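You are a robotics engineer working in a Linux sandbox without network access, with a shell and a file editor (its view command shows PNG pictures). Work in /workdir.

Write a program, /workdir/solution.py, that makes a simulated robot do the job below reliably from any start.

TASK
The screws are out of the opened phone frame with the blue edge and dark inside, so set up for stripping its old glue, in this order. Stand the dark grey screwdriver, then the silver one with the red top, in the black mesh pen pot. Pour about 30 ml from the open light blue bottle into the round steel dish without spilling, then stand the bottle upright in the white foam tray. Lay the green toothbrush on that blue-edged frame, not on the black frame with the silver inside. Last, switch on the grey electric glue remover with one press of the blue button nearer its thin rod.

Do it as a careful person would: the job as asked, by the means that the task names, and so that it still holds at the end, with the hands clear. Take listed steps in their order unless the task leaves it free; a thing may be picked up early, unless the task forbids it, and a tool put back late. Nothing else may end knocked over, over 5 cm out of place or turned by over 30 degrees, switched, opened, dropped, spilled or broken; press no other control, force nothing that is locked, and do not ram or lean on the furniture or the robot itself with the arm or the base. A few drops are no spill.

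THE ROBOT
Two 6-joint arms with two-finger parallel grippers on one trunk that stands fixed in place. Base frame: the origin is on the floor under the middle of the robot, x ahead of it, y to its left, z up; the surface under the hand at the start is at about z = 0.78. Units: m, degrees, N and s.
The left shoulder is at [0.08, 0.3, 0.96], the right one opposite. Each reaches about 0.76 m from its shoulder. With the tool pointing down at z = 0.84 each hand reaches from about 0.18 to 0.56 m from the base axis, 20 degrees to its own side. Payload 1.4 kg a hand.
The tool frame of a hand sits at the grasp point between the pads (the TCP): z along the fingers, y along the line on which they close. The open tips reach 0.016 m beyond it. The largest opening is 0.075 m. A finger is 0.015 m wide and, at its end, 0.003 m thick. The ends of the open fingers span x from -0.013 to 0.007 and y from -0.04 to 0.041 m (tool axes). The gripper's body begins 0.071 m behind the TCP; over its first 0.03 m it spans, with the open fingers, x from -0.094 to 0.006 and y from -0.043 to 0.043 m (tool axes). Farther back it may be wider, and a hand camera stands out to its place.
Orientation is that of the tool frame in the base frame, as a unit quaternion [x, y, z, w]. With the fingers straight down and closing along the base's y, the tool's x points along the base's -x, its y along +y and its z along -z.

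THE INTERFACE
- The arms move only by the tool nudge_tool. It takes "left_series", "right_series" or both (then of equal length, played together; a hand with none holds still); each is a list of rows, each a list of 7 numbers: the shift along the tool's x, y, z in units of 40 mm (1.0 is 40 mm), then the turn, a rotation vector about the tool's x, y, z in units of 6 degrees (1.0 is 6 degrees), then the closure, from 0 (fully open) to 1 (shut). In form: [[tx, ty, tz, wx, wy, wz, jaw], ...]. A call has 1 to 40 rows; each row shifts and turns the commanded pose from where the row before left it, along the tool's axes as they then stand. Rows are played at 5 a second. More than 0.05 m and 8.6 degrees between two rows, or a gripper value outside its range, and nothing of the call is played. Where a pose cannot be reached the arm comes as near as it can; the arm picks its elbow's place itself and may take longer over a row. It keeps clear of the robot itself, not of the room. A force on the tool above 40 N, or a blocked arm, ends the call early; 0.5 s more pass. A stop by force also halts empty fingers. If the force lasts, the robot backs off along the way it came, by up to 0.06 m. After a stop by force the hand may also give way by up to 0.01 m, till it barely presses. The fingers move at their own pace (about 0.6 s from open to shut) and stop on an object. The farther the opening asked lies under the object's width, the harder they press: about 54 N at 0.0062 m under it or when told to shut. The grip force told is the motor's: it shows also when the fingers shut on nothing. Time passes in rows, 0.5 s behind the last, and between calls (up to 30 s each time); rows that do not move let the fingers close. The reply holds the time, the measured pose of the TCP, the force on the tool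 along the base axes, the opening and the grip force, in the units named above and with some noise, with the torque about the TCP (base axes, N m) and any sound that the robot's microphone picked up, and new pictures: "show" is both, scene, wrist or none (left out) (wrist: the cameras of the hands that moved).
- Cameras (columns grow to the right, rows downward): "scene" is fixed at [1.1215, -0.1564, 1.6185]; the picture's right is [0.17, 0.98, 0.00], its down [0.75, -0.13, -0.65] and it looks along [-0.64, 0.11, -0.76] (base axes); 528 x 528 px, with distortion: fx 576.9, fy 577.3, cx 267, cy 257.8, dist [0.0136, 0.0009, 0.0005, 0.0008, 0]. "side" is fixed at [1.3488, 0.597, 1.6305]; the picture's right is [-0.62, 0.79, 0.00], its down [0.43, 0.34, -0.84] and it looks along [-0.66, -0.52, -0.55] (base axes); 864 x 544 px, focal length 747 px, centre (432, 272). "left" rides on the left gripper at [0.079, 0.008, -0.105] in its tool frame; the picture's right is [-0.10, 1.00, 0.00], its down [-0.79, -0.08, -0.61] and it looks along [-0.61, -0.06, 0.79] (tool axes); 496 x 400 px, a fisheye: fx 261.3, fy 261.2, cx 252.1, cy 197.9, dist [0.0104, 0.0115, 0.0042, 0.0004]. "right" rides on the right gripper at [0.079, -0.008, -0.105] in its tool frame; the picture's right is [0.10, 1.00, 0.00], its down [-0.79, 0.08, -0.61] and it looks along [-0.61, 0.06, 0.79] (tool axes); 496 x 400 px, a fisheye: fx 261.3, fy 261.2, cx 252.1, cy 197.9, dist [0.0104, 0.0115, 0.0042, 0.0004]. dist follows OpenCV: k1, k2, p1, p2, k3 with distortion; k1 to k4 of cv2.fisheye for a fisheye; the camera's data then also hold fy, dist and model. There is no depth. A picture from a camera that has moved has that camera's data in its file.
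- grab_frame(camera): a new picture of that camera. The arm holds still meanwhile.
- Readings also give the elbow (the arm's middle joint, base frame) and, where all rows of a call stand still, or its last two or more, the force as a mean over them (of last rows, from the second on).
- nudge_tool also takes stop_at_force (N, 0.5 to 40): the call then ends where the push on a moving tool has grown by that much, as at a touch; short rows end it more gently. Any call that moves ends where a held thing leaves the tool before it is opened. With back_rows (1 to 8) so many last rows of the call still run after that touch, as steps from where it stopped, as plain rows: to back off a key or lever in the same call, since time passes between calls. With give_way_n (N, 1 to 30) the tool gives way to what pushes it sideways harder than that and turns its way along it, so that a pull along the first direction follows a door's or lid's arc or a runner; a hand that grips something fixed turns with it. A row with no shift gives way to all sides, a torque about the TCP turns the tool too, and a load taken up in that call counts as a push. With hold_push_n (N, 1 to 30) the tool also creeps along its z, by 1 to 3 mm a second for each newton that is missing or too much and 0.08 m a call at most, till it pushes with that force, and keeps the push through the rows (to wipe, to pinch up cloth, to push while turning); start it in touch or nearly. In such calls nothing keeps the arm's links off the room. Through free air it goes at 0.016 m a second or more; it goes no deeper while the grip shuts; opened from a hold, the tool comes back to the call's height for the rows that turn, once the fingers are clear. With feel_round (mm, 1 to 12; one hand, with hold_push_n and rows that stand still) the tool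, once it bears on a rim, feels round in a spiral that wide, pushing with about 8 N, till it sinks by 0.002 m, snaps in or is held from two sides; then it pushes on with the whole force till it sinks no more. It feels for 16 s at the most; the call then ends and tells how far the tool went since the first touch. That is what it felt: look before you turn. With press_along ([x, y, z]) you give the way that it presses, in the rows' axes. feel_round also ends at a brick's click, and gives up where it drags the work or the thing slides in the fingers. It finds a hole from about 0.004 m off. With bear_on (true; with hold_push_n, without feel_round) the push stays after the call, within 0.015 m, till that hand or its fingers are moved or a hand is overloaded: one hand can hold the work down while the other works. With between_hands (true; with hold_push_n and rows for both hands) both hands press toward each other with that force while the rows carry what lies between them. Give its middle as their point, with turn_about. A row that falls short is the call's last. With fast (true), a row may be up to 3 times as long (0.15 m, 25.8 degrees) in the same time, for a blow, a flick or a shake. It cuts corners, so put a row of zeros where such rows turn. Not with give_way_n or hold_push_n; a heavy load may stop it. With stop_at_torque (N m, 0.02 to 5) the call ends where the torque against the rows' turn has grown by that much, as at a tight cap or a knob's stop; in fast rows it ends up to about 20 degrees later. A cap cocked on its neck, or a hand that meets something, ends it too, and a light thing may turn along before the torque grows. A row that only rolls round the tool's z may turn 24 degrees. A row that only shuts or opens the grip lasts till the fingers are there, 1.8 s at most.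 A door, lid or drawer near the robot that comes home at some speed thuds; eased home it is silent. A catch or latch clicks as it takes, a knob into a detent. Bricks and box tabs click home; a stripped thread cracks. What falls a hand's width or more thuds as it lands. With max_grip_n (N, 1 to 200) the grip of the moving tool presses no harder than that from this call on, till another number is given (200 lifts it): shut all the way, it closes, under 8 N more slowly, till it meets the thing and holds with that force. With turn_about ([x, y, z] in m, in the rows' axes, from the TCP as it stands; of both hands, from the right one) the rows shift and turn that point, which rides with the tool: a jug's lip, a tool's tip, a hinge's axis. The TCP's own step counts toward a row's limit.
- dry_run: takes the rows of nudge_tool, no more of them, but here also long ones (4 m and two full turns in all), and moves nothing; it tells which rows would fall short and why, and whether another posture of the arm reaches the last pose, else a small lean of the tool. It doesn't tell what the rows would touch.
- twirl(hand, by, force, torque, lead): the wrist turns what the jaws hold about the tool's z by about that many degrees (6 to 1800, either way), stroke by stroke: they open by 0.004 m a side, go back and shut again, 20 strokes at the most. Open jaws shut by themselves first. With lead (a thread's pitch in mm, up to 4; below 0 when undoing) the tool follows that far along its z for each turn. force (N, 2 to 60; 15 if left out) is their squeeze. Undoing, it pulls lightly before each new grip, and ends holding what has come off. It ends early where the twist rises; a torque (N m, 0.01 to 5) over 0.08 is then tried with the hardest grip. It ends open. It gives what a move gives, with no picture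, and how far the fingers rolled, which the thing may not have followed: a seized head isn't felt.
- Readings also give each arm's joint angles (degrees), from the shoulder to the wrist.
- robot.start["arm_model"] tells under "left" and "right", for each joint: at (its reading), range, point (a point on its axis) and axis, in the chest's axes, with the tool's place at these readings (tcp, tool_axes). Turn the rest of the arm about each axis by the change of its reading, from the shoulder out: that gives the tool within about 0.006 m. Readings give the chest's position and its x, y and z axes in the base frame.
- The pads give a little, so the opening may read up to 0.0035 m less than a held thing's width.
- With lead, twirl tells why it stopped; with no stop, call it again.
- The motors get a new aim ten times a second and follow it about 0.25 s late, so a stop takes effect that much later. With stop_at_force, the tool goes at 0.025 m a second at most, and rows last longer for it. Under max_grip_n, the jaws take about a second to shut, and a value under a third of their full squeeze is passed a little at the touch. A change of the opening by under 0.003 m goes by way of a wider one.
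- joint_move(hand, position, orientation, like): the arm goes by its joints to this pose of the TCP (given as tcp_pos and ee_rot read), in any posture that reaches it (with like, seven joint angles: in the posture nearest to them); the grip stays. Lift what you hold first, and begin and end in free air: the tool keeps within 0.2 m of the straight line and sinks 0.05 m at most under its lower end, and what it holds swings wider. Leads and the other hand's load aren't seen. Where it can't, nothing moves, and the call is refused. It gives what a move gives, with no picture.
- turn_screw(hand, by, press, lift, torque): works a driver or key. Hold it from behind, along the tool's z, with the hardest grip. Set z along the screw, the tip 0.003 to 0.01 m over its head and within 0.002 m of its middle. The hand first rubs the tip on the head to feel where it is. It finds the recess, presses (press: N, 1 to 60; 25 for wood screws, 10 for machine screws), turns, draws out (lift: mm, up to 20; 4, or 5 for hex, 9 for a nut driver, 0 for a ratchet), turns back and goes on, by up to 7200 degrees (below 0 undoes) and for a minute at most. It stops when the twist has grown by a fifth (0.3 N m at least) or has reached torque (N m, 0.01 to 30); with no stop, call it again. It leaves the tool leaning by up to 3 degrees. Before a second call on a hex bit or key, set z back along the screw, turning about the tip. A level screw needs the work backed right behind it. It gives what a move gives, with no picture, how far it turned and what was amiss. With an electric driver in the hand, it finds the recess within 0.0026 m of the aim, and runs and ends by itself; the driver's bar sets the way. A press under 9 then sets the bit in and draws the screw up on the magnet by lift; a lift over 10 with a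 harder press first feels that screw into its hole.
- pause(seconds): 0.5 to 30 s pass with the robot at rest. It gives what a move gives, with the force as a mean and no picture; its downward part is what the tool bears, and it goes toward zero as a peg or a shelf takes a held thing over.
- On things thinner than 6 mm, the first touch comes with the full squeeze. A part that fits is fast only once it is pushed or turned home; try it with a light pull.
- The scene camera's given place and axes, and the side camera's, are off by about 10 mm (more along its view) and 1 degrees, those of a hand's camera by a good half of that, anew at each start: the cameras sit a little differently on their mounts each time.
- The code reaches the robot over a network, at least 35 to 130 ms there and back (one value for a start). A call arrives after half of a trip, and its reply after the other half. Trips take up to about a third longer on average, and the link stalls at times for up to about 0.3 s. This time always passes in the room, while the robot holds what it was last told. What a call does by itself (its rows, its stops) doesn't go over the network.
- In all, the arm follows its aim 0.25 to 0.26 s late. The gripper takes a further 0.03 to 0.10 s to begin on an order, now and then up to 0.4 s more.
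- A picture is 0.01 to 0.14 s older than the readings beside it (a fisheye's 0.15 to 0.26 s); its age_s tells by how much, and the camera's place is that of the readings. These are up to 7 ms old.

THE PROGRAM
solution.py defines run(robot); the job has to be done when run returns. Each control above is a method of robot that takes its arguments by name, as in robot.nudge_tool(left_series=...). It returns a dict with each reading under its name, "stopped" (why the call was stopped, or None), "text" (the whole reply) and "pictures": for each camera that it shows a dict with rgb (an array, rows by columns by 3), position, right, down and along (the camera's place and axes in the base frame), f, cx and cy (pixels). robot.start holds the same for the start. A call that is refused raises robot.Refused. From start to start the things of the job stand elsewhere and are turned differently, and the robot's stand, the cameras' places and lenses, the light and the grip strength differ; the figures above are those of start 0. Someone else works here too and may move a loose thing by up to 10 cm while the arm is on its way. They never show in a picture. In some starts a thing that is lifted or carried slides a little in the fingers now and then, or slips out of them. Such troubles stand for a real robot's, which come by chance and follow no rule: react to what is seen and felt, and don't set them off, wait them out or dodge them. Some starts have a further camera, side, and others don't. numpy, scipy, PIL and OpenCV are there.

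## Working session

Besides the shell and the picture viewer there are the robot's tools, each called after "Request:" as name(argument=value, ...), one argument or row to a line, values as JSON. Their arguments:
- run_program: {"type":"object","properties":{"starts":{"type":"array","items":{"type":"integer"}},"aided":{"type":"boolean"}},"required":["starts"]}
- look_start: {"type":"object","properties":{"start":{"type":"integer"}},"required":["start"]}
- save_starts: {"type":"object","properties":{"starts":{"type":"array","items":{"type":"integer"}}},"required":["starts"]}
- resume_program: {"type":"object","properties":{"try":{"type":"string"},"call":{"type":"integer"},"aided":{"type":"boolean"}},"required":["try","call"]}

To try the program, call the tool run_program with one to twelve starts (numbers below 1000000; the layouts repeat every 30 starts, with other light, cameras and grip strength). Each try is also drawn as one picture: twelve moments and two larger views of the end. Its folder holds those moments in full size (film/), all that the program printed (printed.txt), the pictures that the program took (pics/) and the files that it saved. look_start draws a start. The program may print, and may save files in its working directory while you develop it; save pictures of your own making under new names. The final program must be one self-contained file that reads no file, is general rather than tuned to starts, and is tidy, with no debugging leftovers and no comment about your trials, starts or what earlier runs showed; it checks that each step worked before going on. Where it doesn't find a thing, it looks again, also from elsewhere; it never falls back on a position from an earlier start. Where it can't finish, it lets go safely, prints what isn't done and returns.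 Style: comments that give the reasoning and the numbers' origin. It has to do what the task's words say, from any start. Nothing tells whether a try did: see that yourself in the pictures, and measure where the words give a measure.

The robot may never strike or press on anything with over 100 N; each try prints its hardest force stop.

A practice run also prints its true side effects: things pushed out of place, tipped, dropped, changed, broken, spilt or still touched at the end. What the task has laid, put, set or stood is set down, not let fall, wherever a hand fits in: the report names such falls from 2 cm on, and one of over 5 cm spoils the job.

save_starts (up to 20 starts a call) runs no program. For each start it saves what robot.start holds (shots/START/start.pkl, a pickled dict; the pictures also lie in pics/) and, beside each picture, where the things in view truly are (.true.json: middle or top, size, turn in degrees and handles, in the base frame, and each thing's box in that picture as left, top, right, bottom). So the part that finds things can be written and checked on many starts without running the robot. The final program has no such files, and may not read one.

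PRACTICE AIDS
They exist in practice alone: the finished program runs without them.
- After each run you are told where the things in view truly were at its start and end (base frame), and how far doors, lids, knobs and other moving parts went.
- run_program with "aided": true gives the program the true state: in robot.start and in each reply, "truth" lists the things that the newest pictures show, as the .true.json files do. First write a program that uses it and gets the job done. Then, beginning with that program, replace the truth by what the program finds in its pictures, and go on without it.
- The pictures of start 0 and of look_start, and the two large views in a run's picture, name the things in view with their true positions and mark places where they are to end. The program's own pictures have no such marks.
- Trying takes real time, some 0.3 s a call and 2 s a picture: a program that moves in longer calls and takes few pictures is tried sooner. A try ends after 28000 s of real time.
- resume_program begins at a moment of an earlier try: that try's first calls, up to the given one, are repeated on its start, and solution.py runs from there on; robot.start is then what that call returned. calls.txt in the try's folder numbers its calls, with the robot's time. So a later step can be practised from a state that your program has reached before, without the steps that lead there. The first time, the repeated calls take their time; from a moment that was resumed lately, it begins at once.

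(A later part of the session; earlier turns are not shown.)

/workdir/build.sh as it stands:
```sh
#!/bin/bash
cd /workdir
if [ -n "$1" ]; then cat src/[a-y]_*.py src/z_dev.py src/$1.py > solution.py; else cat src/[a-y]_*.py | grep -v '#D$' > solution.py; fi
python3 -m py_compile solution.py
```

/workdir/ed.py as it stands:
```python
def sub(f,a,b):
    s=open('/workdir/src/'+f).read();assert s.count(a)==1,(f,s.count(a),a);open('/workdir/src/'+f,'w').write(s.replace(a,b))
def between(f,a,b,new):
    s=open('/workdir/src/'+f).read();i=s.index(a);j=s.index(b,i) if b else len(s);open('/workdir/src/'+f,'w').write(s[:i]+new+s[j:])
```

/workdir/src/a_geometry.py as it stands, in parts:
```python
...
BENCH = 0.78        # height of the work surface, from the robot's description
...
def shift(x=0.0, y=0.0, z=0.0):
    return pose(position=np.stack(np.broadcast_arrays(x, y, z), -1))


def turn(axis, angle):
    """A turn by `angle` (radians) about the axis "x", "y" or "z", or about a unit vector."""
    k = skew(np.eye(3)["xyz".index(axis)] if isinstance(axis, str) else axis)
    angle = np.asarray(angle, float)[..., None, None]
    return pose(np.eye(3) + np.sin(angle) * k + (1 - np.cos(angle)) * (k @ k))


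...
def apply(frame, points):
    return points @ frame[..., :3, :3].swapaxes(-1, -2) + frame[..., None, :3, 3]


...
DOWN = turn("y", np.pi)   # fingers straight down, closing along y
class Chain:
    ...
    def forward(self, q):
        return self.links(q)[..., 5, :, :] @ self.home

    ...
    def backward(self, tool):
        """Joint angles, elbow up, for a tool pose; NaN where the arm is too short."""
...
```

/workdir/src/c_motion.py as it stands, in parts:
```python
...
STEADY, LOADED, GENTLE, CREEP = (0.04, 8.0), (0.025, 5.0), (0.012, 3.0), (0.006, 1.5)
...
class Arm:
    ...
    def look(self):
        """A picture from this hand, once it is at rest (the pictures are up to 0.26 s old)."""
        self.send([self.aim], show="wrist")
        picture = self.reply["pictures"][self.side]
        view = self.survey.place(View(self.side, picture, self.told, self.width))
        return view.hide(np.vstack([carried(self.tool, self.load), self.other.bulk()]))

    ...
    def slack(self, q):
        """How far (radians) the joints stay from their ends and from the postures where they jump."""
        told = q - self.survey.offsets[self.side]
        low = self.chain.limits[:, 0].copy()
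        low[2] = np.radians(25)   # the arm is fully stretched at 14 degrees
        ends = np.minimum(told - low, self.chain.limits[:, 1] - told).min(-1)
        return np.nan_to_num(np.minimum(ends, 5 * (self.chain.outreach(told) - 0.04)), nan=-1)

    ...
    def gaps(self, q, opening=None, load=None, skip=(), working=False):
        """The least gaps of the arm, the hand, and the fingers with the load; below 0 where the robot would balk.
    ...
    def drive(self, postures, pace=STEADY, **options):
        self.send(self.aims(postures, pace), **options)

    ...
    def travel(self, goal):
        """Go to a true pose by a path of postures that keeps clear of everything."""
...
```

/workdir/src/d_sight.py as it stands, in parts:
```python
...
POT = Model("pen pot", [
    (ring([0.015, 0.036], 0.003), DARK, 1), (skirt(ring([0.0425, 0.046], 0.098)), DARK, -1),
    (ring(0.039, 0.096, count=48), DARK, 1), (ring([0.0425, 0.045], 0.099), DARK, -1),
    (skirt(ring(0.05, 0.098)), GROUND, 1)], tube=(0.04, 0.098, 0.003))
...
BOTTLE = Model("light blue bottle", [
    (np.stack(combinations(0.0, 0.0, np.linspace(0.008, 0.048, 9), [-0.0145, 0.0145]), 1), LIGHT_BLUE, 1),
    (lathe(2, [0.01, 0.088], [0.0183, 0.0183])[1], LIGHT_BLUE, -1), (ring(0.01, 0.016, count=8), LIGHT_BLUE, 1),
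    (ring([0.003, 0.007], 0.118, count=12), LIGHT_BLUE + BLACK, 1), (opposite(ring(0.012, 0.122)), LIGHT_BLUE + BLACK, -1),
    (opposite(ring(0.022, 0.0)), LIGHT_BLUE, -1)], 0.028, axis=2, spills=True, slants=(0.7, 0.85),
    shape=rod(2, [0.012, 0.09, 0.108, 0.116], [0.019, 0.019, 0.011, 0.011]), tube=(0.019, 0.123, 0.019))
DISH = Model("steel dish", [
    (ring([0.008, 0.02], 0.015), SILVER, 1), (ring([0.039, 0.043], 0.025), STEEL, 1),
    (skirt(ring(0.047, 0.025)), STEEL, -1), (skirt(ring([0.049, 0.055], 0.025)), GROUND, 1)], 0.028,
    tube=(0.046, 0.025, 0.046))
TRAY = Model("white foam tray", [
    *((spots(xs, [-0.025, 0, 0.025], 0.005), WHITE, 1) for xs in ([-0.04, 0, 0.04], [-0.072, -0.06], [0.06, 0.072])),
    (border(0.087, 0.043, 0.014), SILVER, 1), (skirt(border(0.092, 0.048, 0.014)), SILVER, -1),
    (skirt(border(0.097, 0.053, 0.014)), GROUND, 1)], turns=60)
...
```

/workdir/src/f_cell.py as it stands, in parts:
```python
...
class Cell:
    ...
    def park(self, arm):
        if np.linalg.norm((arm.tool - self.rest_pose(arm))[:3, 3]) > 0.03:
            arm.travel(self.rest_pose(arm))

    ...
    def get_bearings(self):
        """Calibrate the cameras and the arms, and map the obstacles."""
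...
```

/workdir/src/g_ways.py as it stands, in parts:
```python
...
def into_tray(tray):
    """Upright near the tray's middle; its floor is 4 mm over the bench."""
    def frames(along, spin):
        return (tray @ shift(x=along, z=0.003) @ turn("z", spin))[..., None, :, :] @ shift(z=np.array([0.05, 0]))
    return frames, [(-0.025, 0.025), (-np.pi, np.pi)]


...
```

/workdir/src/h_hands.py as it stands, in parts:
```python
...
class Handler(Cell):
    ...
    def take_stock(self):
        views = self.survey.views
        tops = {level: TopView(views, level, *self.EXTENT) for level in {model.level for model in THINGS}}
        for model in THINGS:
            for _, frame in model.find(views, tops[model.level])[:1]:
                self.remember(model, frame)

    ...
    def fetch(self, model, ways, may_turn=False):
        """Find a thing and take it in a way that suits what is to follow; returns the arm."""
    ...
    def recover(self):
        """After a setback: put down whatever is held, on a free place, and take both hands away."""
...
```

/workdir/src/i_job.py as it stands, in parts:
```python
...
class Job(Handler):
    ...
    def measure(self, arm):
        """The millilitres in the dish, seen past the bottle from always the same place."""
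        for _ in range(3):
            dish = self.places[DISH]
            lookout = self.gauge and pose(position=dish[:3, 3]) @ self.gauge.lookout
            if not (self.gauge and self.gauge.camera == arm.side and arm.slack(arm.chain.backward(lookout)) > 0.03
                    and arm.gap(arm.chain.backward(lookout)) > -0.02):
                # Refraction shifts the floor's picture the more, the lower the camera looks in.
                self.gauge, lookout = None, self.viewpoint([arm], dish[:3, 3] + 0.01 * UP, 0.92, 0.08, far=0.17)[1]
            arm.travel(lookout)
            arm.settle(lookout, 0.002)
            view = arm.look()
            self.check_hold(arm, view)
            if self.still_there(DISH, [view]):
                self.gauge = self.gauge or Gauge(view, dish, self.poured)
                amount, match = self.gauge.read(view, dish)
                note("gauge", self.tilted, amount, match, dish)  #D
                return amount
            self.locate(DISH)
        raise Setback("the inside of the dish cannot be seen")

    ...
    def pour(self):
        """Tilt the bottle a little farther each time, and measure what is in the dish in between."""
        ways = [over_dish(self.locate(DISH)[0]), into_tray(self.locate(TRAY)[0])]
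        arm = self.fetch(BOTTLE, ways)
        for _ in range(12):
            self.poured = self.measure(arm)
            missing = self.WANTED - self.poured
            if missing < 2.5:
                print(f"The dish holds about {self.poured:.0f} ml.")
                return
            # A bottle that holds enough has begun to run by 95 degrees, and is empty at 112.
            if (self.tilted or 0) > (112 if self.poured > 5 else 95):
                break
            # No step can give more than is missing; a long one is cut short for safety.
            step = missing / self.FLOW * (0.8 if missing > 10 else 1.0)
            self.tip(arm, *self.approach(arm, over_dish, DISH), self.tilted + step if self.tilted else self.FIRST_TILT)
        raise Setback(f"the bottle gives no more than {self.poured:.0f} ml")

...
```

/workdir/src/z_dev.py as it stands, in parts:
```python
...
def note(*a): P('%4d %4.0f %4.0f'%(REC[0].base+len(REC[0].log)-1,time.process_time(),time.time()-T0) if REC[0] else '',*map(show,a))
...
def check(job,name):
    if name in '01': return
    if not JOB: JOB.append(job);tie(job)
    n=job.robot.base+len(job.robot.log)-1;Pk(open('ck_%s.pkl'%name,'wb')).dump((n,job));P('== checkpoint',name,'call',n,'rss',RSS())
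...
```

```bash
cd /workdir && cat src/b_survey.py
```

```text
# ---------------------------------------------------------------------------
# Pictures, and the self-calibration that makes all cameras and both arms agree
# ---------------------------------------------------------------------------

ORANGE = np.array([190.0, 126.0, 66.0])   # the bench's colour, to which all pictures are balanced


def colour(darkest, lightest, red, blue):
    """A range of colours: of brightness, and of log(red / green) and log(blue / green)."""
    low, high = np.array([np.log([darkest + 4, lightest + 4]), red, blue], np.float32).T
    return [((low + high) / 2, (high - low) / 2)]


def likeness(tones, ranges):
    """1 well inside one of these ranges of colours, 0.5 on its border and 0 far outside."""
    away = [np.square(np.square((tones[..., :3] - middle) / half)).sum(-1) for middle, half in ranges]
    return 1 / (1 + np.square(np.min(away, 0)))


# Read off balanced pictures, in which grey looks a little blue.
BARE = colour(35, 330, (0.28, 0.53), (-0.88, -0.38))
GROUND = BARE + colour(35, 130, (0.52, 0.95), (-0.1, 0.36))   # the bench or its dark red work mat
DARK = colour(4, 125, (-0.48, 0.27), (-0.32, 0.45))
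BLACK = colour(-2, 62, (-2.0, 0.4), (-0.4, 1.6))
STEEL = colour(50, 450, (-0.42, 0.26), (-0.32, 0.40))
SILVER = colour(75, 450, (-0.38, 0.18), (-0.22, 0.38))
CAP = colour(85, 450, (-0.38, 0.3), (-0.22, 0.38))
WHITE = colour(135, 400, (-0.32, 0.10), (-0.15, 0.28))
RED = colour(15, 190, (0.58, 2.6), (-0.35, 1.3))
CRIMSON = colour(25, 260, (0.55, 2.6), (0.32, 1.4))   # bluer than the mat
GREEN = colour(70, 330, (-0.70, 0.06), (-0.40, 0.03))
LIGHT_BLUE = (colour(22, 260, (-0.75, -0.17), (0.06, 0.39)) + colour(22, 260, (-1.1, -0.44), (0.12, 0.48))
              + colour(8, 200, (-2.0, -0.75), (0.2, 0.7)))   # greener than other blue things, at any depth of shade
BLUE = colour(50, 260, (-1.0, -0.15), (0.24, 0.9))


class View:
    """One picture with its lens and its pose. The survey keeps `frame` corrected."""

    def __init__(self, camera, picture, tool=None, opening=0.0):
        self.camera, self.lens = camera, picture
        self.told = from_axes([picture[k] for k in ("right", "down", "along")], picture["position"])
        self.frame = self.told
        self.told_tool = self.tool = tool     # the hand's pose, for a hand camera
        self.wobble = np.zeros(6)             # what the arm's error model leaves unexplained
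        self.usable = self._usable(opening)
        # Cameras differ in gain and colour cast, so each picture is balanced on the orange bench.
        smooth = cv2.GaussianBlur(picture["rgb"].astype(np.float32), (0, 0), 0.6)
        red, green, blue = np.moveaxis(smooth, -1, 0)
        warm = (red > 70) & (green > 0.45 * red) & (green < 0.82 * red) & (blue < 0.7 * green)
        gain = ORANGE / np.median(smooth[warm], 0) if warm.sum() > 500 else 1
        self.smooth = (smooth * gain).astype(np.float32)
        red, green, blue = np.moveaxis(np.log(self.smooth + 4), -1, 0)
        # Brightness and hue apart, so that shade changes only the first; then where the room is seen.
        self.tones = np.dstack([(red + green + blue) / 3, red - green, blue - green, self.usable])

    def shows(self, shade):
        """1 where the picture has this colour."""
        return (likeness(self.tones, shade) > 0.5) * self.tones[..., 3]

    @property
    def eye(self):
        return self.frame[:3, 3]

    def pixels(self, points):
        """Where these points of the base frame lie in the picture."""
        frame = self.frame.astype(points.dtype)
        x, y, z = np.moveaxis((points - frame[:3, 3]) @ frame[:3, :3], -1, 0)
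        k = [float(value) for value in self.lens.get("dist", np.zeros(5))]
        if self.lens.get("model") == "fisheye":
            r = np.sqrt(x * x + y * y) + 1e-9
            angle = np.arctan2(r, z)
            a2 = angle * angle
            scale = angle * (1 + a2 * (k[0] + a2 * (k[1] + a2 * (k[2] + a2 * k[3])))) / r
            u, v = x * scale, y * scale
        else:
            x, y = x / np.maximum(z, 0.01), y / np.maximum(z, 0.01)
            r2 = x * x + y * y
            scale = 1 + r2 * (k[0] + r2 * (k[1] + r2 * k[4]))
            u = x * scale + 2 * k[2] * x * y + k[3] * (r2 + 2 * x * x)
            v = y * scale + 2 * k[3] * x * y + k[2] * (r2 + 2 * y * y)
        return np.stack([self.lens["f"] * u + self.lens["cx"],
                         self.lens.get("fy", self.lens["f"]) * v + self.lens["cy"]], -1)

    def detail(self, points):
        """How much this view counts at a point: its pixels per square millimetre of bench."""
        line = self.eye - points
        return 1e-6 * self.lens["f"] ** 2 * (0.3 + 0.7 * abs(unit(line)[..., 2])) / (line ** 2).sum(-1)

    def sample(self, image, points):
        """The values of a picture-sized array at these points; zero outside the picture."""
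        where = self.pixels(points).astype(np.float32)
        where = where.reshape(-1, where.shape[-2], 2)
        values = np.concatenate([cv2.remap(image, where[i:i + 30000], None, cv2.INTER_LINEAR)
                                 for i in range(0, len(where), 30000)])   # OpenCV's size limit
        return values.reshape(points.shape[:-1] + image.shape[2:])

    def hide(self, shape):
        """Leave out of all fits what lies behind these balls (rows of x, y, z and radius)."""
        lines = shape[:, :3] - self.eye
        far = np.linalg.norm(lines, axis=1)
        ahead = lines @ self.frame[:3, 2] > 0.3 * far
        shown = np.ones(self.usable.shape, np.float32)
        for centre, radius in zip(self.pixels(shape[ahead, :3]), self.lens["f"] * shape[ahead, 3] / far[ahead]):
            cv2.circle(shown, tuple(int(k) for k in centre), int(1.2 * radius) + 3, 0, -1)
        self.tones[..., 3] *= shown
        return self

    def _usable(self, opening):
        """1 where the picture shows the room, 0 on its own hand and in the fisheye's dark corners."""
        height, width = self.lens["rgb"].shape[:2]
        usable = np.ones((height, width), np.float32)
        if self.tool is not None:
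            parts = [finger_points(opening, sign) for sign in (-1, 1)]
            outlines = [self.pixels(apply(self.tool, part)) for part in parts]
            base = np.vstack(outlines)[:, 1].max() - 0.12 * height   # the body fills the rest below
            for outline in outlines:
                cv2.fillConvexPoly(usable, cv2.convexHull(outline.astype(np.int32)), 0)
            usable[int(base):] = 0
            rows, columns = np.indices(usable.shape)
            usable[np.hypot(columns - width / 2, rows - height / 2) > 0.57 * width] = 0
            # The camera sits up to some 8 mm off its nominal place, which is about 18 px on the fingers.
            usable = cv2.erode(usable, cv2.getStructuringElement(cv2.MORPH_ELLIPSE, (37, 37)))
        return usable


def plan_grid(xs, ys, z):
    return np.stack(np.broadcast_arrays(xs[:, None], ys[None, :], z), -1)


class Survey:
    """Bundle adjustment of all pictures, with the arms' errors among the unknowns.

    The arms are read 2 to 6 degrees off, but nearly all of that is one fixed offset in each joint.
    Small patches on the bench are matched from picture to picture, and the joint offsets and all
    cameras' mounts are solved for. That brings hands and cameras to agree within 1 to 2 mm.
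    """

    # Expected size of each unknown (radians, m), from the robot's description.
    JOINT, HAND_MOUNT, FIXED_MOUNT = [0.05] * 6, [0.008] * 3 + [0.004] * 3, [0.02] * 3 + [0.012] * 3
    WOBBLE = [0.0025] * 3 + [0.0007] * 3   # play and sag, which the offsets do not explain
    TIPS = np.array([[0.004, -0.0395, TIP], [0.004, 0.0395, TIP]])   # the open fingers' very ends
    HALF = 10                              # a patch has 2 * HALF + 1 cells a side

    def __init__(self, chains):
        self.chains = chains
        self.offsets = {side: np.zeros(6) for side in SIDES}
        self.mounts = {camera: np.zeros(6) for camera in (*SIDES, "scene", "side")}
        self.views, self.recent = [], []   # all that count; those among them that count for a while only
        self.marks = np.zeros((0, 3))   # the patches' places
        self.sources = []               # for each: the view that it is cut from, and its ray there
        self.bare = []                  # for each: whether it is a speck on the bare bench
        self.sightings = {}             # (view, mark number) -> ray in the camera's frame
        self.tips = {}                  # side -> a view of its camera, and the open fingertips' pixels

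    def correct(self, side, told):
        """The true pose of a tool that is read at `told`."""
        chain = self.chains[side]
        q = chain.backward(told)
        if np.isnan(q).any():
            return told
        return chain.forward(q + self.offsets[side]) @ inverse(chain.forward(q)) @ told

    def place(self, view):
        """Set a view's pose from the present calibration."""
        if view.tool is None:
            view.frame = view.told.copy()
        else:
            view.tool = self.correct(view.camera, view.told_tool)
            view.frame = view.tool @ inverse(view.told_tool) @ view.told
        view.frame = view.frame @ twist(self.mounts[view.camera] + view.wobble)
        return view

    def add(self, view):
        """Tie a new picture to the earlier ones, improve the calibration with it, and make new marks from it."""
        known = len({other for other, _ in self.sightings if other.camera == view.camera})
        self.views.append(self.place(view))
        old = len(self.marks)
        if old:
            if known < 4:   # 6 degrees at 0.5 m and a slant are some 8 cm on the bench
                self._match(view, range(old), cell=0.002, reach=40)
                self._solve([30, 15, 8, 4, 2, 2])
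            self._match(view, range(old), cell=0.0013, reach=9)
            self._solve([4, 2, 1])
        self._spawn(view)
        for other in self.views[:-1]:
            self._match(other, range(old, len(self.marks)), cell=0.0013, reach=7)
        if old:
            self._solve([2, 1, 1])
        return view

    def tie(self, view):
        """Fit the calibration to a picture taken during the work too, until six newer ones have come."""
        self.views.append(view)
        self.recent.append(view)
        if len(self.recent) > 6:
            self.views.remove(self.recent.pop(0))
            self.sightings = {key: ray for key, ray in self.sightings.items() if key[0] in self.views}
        self._match(view, range(len(self.marks)), cell=0.0013, reach=14)
        self._solve([8, 4, 2, 1])
        return view

    def find_tips(self, views):
        """Find the open fingertips in a hand's pictures; that fixes the camera against its fingers."""
        view = views[0]
        # The fingers are dark in every picture, while the background is bright in at least one.
        brightest = np.max([v.smooth[..., 0] for v in views], 0)
        found = []
        for u, v in view.pixels(apply(view.tool, self.TIPS)).astype(int):
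            crop = cv2.resize(brightest[v - 25:v + 35, u - 25:u + 25], None, fx=4, fy=4)
            parts, _ = ndimage.label(crop < (crop.min() + np.percentile(crop, 80)) / 2)
            rows, columns = np.nonzero(parts == np.bincount(parts[-1], minlength=2)[1:].argmax() + 1)
            end = rows < rows.min(initial=0x7fff) + 8
            if not 20 < end.sum() < 300 or rows.min() == 0:   # no slim tip stands out
                return
            found.append([u - 25 + (columns[end].mean() - 1.5) / 4, v - 25 + (rows.min() - 2) / 4])
        self.tips[view.camera] = view, np.array(found)
        self._solve([2, 1, 1])

    def _tip_terms(self):
        """The fingertips' misses and their slopes, as rows of the least-squares problem."""
        slopes, misses = np.zeros((4 * len(SIDES), 6 * len(self._unknowns()))), np.zeros(4 * len(SIDES))
        for k, side in enumerate(SIDES):
            if side in self.tips:
                view, found = self.tips[side]
                tips = apply(view.frame @ twist(view.wobble) @ inverse(view.frame) @ view.tool, self.TIPS)
                seen = view.pixels(tips)
                misses[4 * k:4 * k + 4] = (seen - found).ravel()
                for i, nudge in enumerate(1e-4 * np.eye(6)):
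                    moved = apply(view.frame @ twist(-nudge) @ inverse(view.frame), tips)
                    slopes[4 * k:4 * k + 4, 6 * (2 + k) + i] = (view.pixels(moved) - seen).ravel() / 1e-4
        trust = 2 / (1 + misses ** 2 / 25)   # good to half a pixel, unless something else was found
        return slopes * trust[:, None], misses * trust

    def _patches(self, view, centres, cell, half):
        """Top views round these points; the rectifying makes far-apart viewpoints comparable."""
        steps = cell * np.arange(-half, half + 1)
        patches = view.sample(view.smooth, centres[:, None, None] + plan_grid(steps, steps, 0))
        return [cv2.GaussianBlur(patch, (0, 0), 0.0014 / cell) for patch in patches]

    @staticmethod
    def _sees(view, points, margin):
        """Whether a square round each point is in plain view, and not too far off or slanted."""
        square = points[:, None] + margin * plan_grid(np.arange(-1, 2), np.arange(-1, 2), 0).reshape(-1, 3)
        line = view.eye - points
        steep = line[:, 2] > 0.42 * np.linalg.norm(line, axis=1)
        return steep & (view.sample(view.usable, square).min(1) > 0.5)

    def _match(self, view, marks, cell, reach):
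        marks = np.array(marks, int)
        if len(marks):
            marks = marks[self._sees(view, self.marks[marks], 0.012)]
        for m in marks:
            source, ray = self.sources[m]
            self.sightings.pop((view, m), None)
            line = source.frame[:3, :3] @ ray
            centre = source.eye + line * (self.marks[m, 2] - source.eye[2]) / line[2]
            patch = self._patches(source, centre[None], cell, self.HALF)[0]
            window = self._patches(view, self.marks[m][None], cell, self.HALF + reach)[0]
            score = cv2.matchTemplate(window, patch, cv2.TM_CCOEFF_NORMED)
            i, j = np.unravel_index(score.argmax(), score.shape)
            if score[i, j] < 0.8 or min(i, j) == 0 or max(i, j) == 2 * reach:
                continue
            fine = [(a - c) / (2 * (a + c - 2 * b) - 1e-9)
                    for a, b, c in (score[i - 1:i + 2, j], score[i, j - 1:j + 2])]
            found = self.marks[m] + cell * np.array([i + fine[0] - reach, j + fine[1] - reach, 0])
            self.sightings[view, m] = unit((found - view.eye) @ view.frame[:3, :3])

    def _spawn(self, view):
        """Make new marks from the corners in this view that no mark accounts for yet."""
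        cell = 0.002
        xs, ys = np.arange(0.05, 0.9, cell), np.arange(-0.85, 0.85, cell)
        grid = plan_grid(xs, ys, BENCH + 0.004)
        top = cv2.GaussianBlur(view.sample(view.smooth, grid), (0, 0), 0.8)
        bench = view.sample(view.shows(BARE), grid)
        free = self._sees(view, grid[::2, ::2].reshape(-1, 3), 0.016).reshape(grid[::2, ::2].shape[:2])
        free = cv2.resize(free.astype(np.uint8), bench.shape[::-1], interpolation=cv2.INTER_NEAREST)
        free &= cv2.blur(bench, (61, 61)) > 0.15   # on the bench, not on the floor beside it
        for other, m in self.sightings:
            if other is view:
                x, y, _ = self.marks[m]
                cv2.circle(free, (int((y - ys[0]) / cell), int((x - xs[0]) / cell)), 8, 0, -1)
        corners = cv2.goodFeaturesToTrack(top.mean(2), 50 if len(self.marks) else 150, 0.01, 8,
                                          mask=free, blockSize=5)
        for j, i in ([] if corners is None else corners[:, 0].astype(int)):
            ray = unit((grid[i, j] - view.eye) @ view.frame[:3, :3])
            self.sightings[view, len(self.marks)] = ray
            self.marks = np.vstack([self.marks, grid[i, j]])
            self.sources.append((view, ray))
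            self.bare.append(bench[max(i - 6, 0):i + 7, max(j - 6, 0):j + 7].mean() > 0.85)

    def _unknowns(self):
        """All calibration vectors, each with its expected size."""
        return ([(self.offsets[side], self.JOINT) for side in SIDES]
                + [(mount, self.HAND_MOUNT if camera in SIDES else self.FIXED_MOUNT)
                   for camera, mount in self.mounts.items()]
                + [(view.wobble, self.WOBBLE if view.camera in SIDES else [1e-6] * 6) for view in self.views])

    def _view_slopes(self):
        """How each view turns and shifts, in the base frame, with each unknown."""
        slopes = sparse.lil_matrix((6 * len(self.views), 6 * len(self._unknowns())))
        for i, view in enumerate(self.views):
            rows, own = slice(6 * i, 6 * i + 6), np.kron(np.eye(2), view.frame[:3, :3])
            blocks = {2 + list(self.mounts).index(view.camera): own, 2 + len(self.mounts) + i: own}
            if view.camera in SIDES:
                chain = self.chains[view.camera]
                points, axes = chain.joints(np.nan_to_num(chain.backward(view.tool)))
                blocks[SIDES.index(view.camera)] = np.c_[axes, np.cross(axes, view.eye - points)].T
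            for k, block in blocks.items():
                slopes[rows, 6 * k:6 * k + 6] = block
        return slopes.tocsr()

    def _solve(self, tolerances):
        """Gauss-Newton steps. Each discounts the sightings that miss by more than its tolerance (px)."""
        vi, mi = np.array([(self.views.index(view), m) for view, m in self.sightings]).T
        rays = np.array(list(self.sightings.values()))
        across = unit(np.cross(rays, [0, 1, 0]))
        focal = np.array([view.lens["f"] for view in self.views])[vi, None, None]
        across = np.stack([across, np.cross(rays, across)], 1) * focal
        columns = np.c_[6 * vi[:, None] + np.arange(6), 6 * len(self.views) + 3 * mi[:, None] + np.arange(3)]
        where = np.repeat(np.arange(2 * len(vi)), 9), np.repeat(columns, 2, 0).ravel()
        unknowns, bare = self._unknowns(), np.array(self.bare)
        for tolerance in tolerances:
            frames = np.array([view.frame for view in self.views])[vi]
            line = self.marks[mi] - frames[:, :3, 3]
            far = np.linalg.norm(line, axis=1)[:, None]
            slope = across @ frames[:, :3, :3].swapaxes(1, 2) / far[..., None]
            miss = (slope @ line[..., None])[..., 0]
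            slope -= miss[..., None] * (line / far ** 2)[:, None]
            weight = 1 / tolerance / (1 + (miss ** 2).sum(1) / tolerance ** 2)
            entries = np.concatenate([slope @ skew(line), -slope, slope], 2) * weight[:, None, None]
            jacobian = sparse.csr_matrix((entries.ravel(), where),
                                         (2 * len(vi), 6 * len(self.views) + self.marks.size))
            jacobian = jacobian @ sparse.block_diag([self._view_slopes(), sparse.eye(self.marks.size)])
            tip_slopes, tip_misses = self._tip_terms()
            tip_slopes = np.pad(tip_slopes, ((0, 0), (0, self.marks.size)))
            jacobian = sparse.vstack([jacobian, sparse.csr_matrix(tip_slopes)])
            misses = np.r_[(miss * weight[:, None]).ravel(), tip_misses]
            # Specks lie on the bench itself; other marks mostly on flat things, some higher.
            rise = self.marks[:, 2] - BENCH - np.where(bare, 0.0005, 0.006)
            spread = np.hypot(np.where(bare, 0.002, 0.01), 1.5 * rise)
            stiffness = np.r_[np.concatenate([size for _, size in unknowns]),
                              np.c_[np.full((len(rise), 2), 0.3), spread].ravel()] ** -2
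            away = np.r_[np.concatenate([value for value, _ in unknowns]),
                         np.c_[np.zeros((len(rise), 2)), rise].ravel()]
            step = -spsolve((jacobian.T @ jacobian + sparse.diags(stiffness)).tocsc(),
                            jacobian.T @ misses + stiffness * away)
            for k, (value, _) in enumerate(unknowns):
                value += step[6 * k:6 * k + 6]
            self.marks += step[6 * len(unknowns):].reshape(-1, 3)
            for view in self.views:
                self.place(view)
        self.agreeing = np.bincount(vi[np.linalg.norm(miss, axis=1) < 1.5], minlength=len(self.views))  #D
```

```bash
cd /workdir && cat > /tmp/e1.py <<'EOF'
from ed import *
sub('i_job.py','note("gauge", self.tilted, amount, match, dish)','note("gauge", self.tilted, amount, match, dish, view)')
sub('i_job.py','''            # No step can give more than is missing; a long one is cut short for safety.
            step = missing / self.FLOW * (0.8 if missing > 10 else 1.0)
''','''            # No step can give more than is missing. The first 8 ml hardly show, hence the limit.
            step = min(missing / self.FLOW, 3.5)
''')
sub('i_job.py','if missing < 2.5:','if missing < 2:')
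sub('i_job.py','for _ in range(12):\n            self.poured','for _ in range(16):\n            self.poured')
EOF
PYTHONPATH=. python3 /tmp/e1.py
cat > src/z_cal.py <<'EOF'
import os
def exp(robot):
    os.makedirs('/tmp/cal',exist_ok=True)
    for k in range(99):
        try: os.mkdir('/tmp/cal/%d'%k);break
        except FileExistsError: pass
    want=[0,30,20,36,30,0,26,42][k%8];print('WANT',want);note('WANT',want)
    job=Job(robot);job.get_bearings();job.take_stock();check(job,'4')
    if want: job.WANTED=want;job.pour()
    else: job.fetch(BOTTLE,[into_tray(job.places[TRAY])])
    arm=[a for a in job.arms.values() if a.thing][0];job.park(arm);job.park(arm.other)
    check(job,'5')
    r=np.random.default_rng(1);n=60000
    tools=shift(*arm.chain.base[:2])@turn('z',r.uniform(-1,1,n))@shift(x=r.uniform(.3,.6,n),z=BENCH+r.uniform(.15,.3,n))@turn('y',-r.uniform(.9,1.7,n))@DOWN@turn('z',r.uniform(-1.5,1.5,n))
    q=arm.chain.backward(tools);q=q[arm.slack(q)>.1]
    q2=q.copy();q2[:,5]=np.where(q[:,5]>0,arm.chain.limits[5,0]+.15,arm.chain.limits[5,1]-.15)+arm.survey.offsets[arm.side][5]
    q2[:,5]=np.where(r.random(len(q))<.5,q2[:,5],np.where(q[:,5]<0,arm.chain.limits[5,0]+.15,arm.chain.limits[5,1]-.15)+arm.survey.offsets[arm.side][5])
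    b1,b2=arm.chain.forward(q)@arm.hold,arm.chain.forward(q2)@arm.hold
    lip=apply(b2,np.array([[0,0,.12]]))[:,0]
    far=np.min([np.linalg.norm(lip[:,:2]-job.places[m][:2,3],axis=1) for m in (DISH,POT,TRAY)],0)
    ok=(b1[:,2,2]>np.cos(.85))&(far>.2)
    q,q2,b2=q[ok],q2[ok],b2[ok];o=np.argsort(b2[:,2,2])[:400];q,q2,b2=q[o],q2[o],b2[o]
    ok=(arm.gaps(q).min(0)>.03)&(arm.gaps(q2).min(0)>.03)&(arm.gaps((q+q2)/2).min(0)>.03)
    k=np.flatnonzero(ok)[0];note('dump tilt',np.degrees(np.arccos(b2[k,2,2])));print('dump tilt',np.degrees(np.arccos(b2[k,2,2])))
    arm.travel(arm.chain.forward(q[k]));arm.drive(q2[k][None],LOADED);robot.pause(seconds=20);note('dumped',arm.look())
    arm.drive(q[k][None],LOADED);job.recover()
EOF
rm -rf /tmp/cal; ./build.sh z_cal
```

```text
(no output)
```

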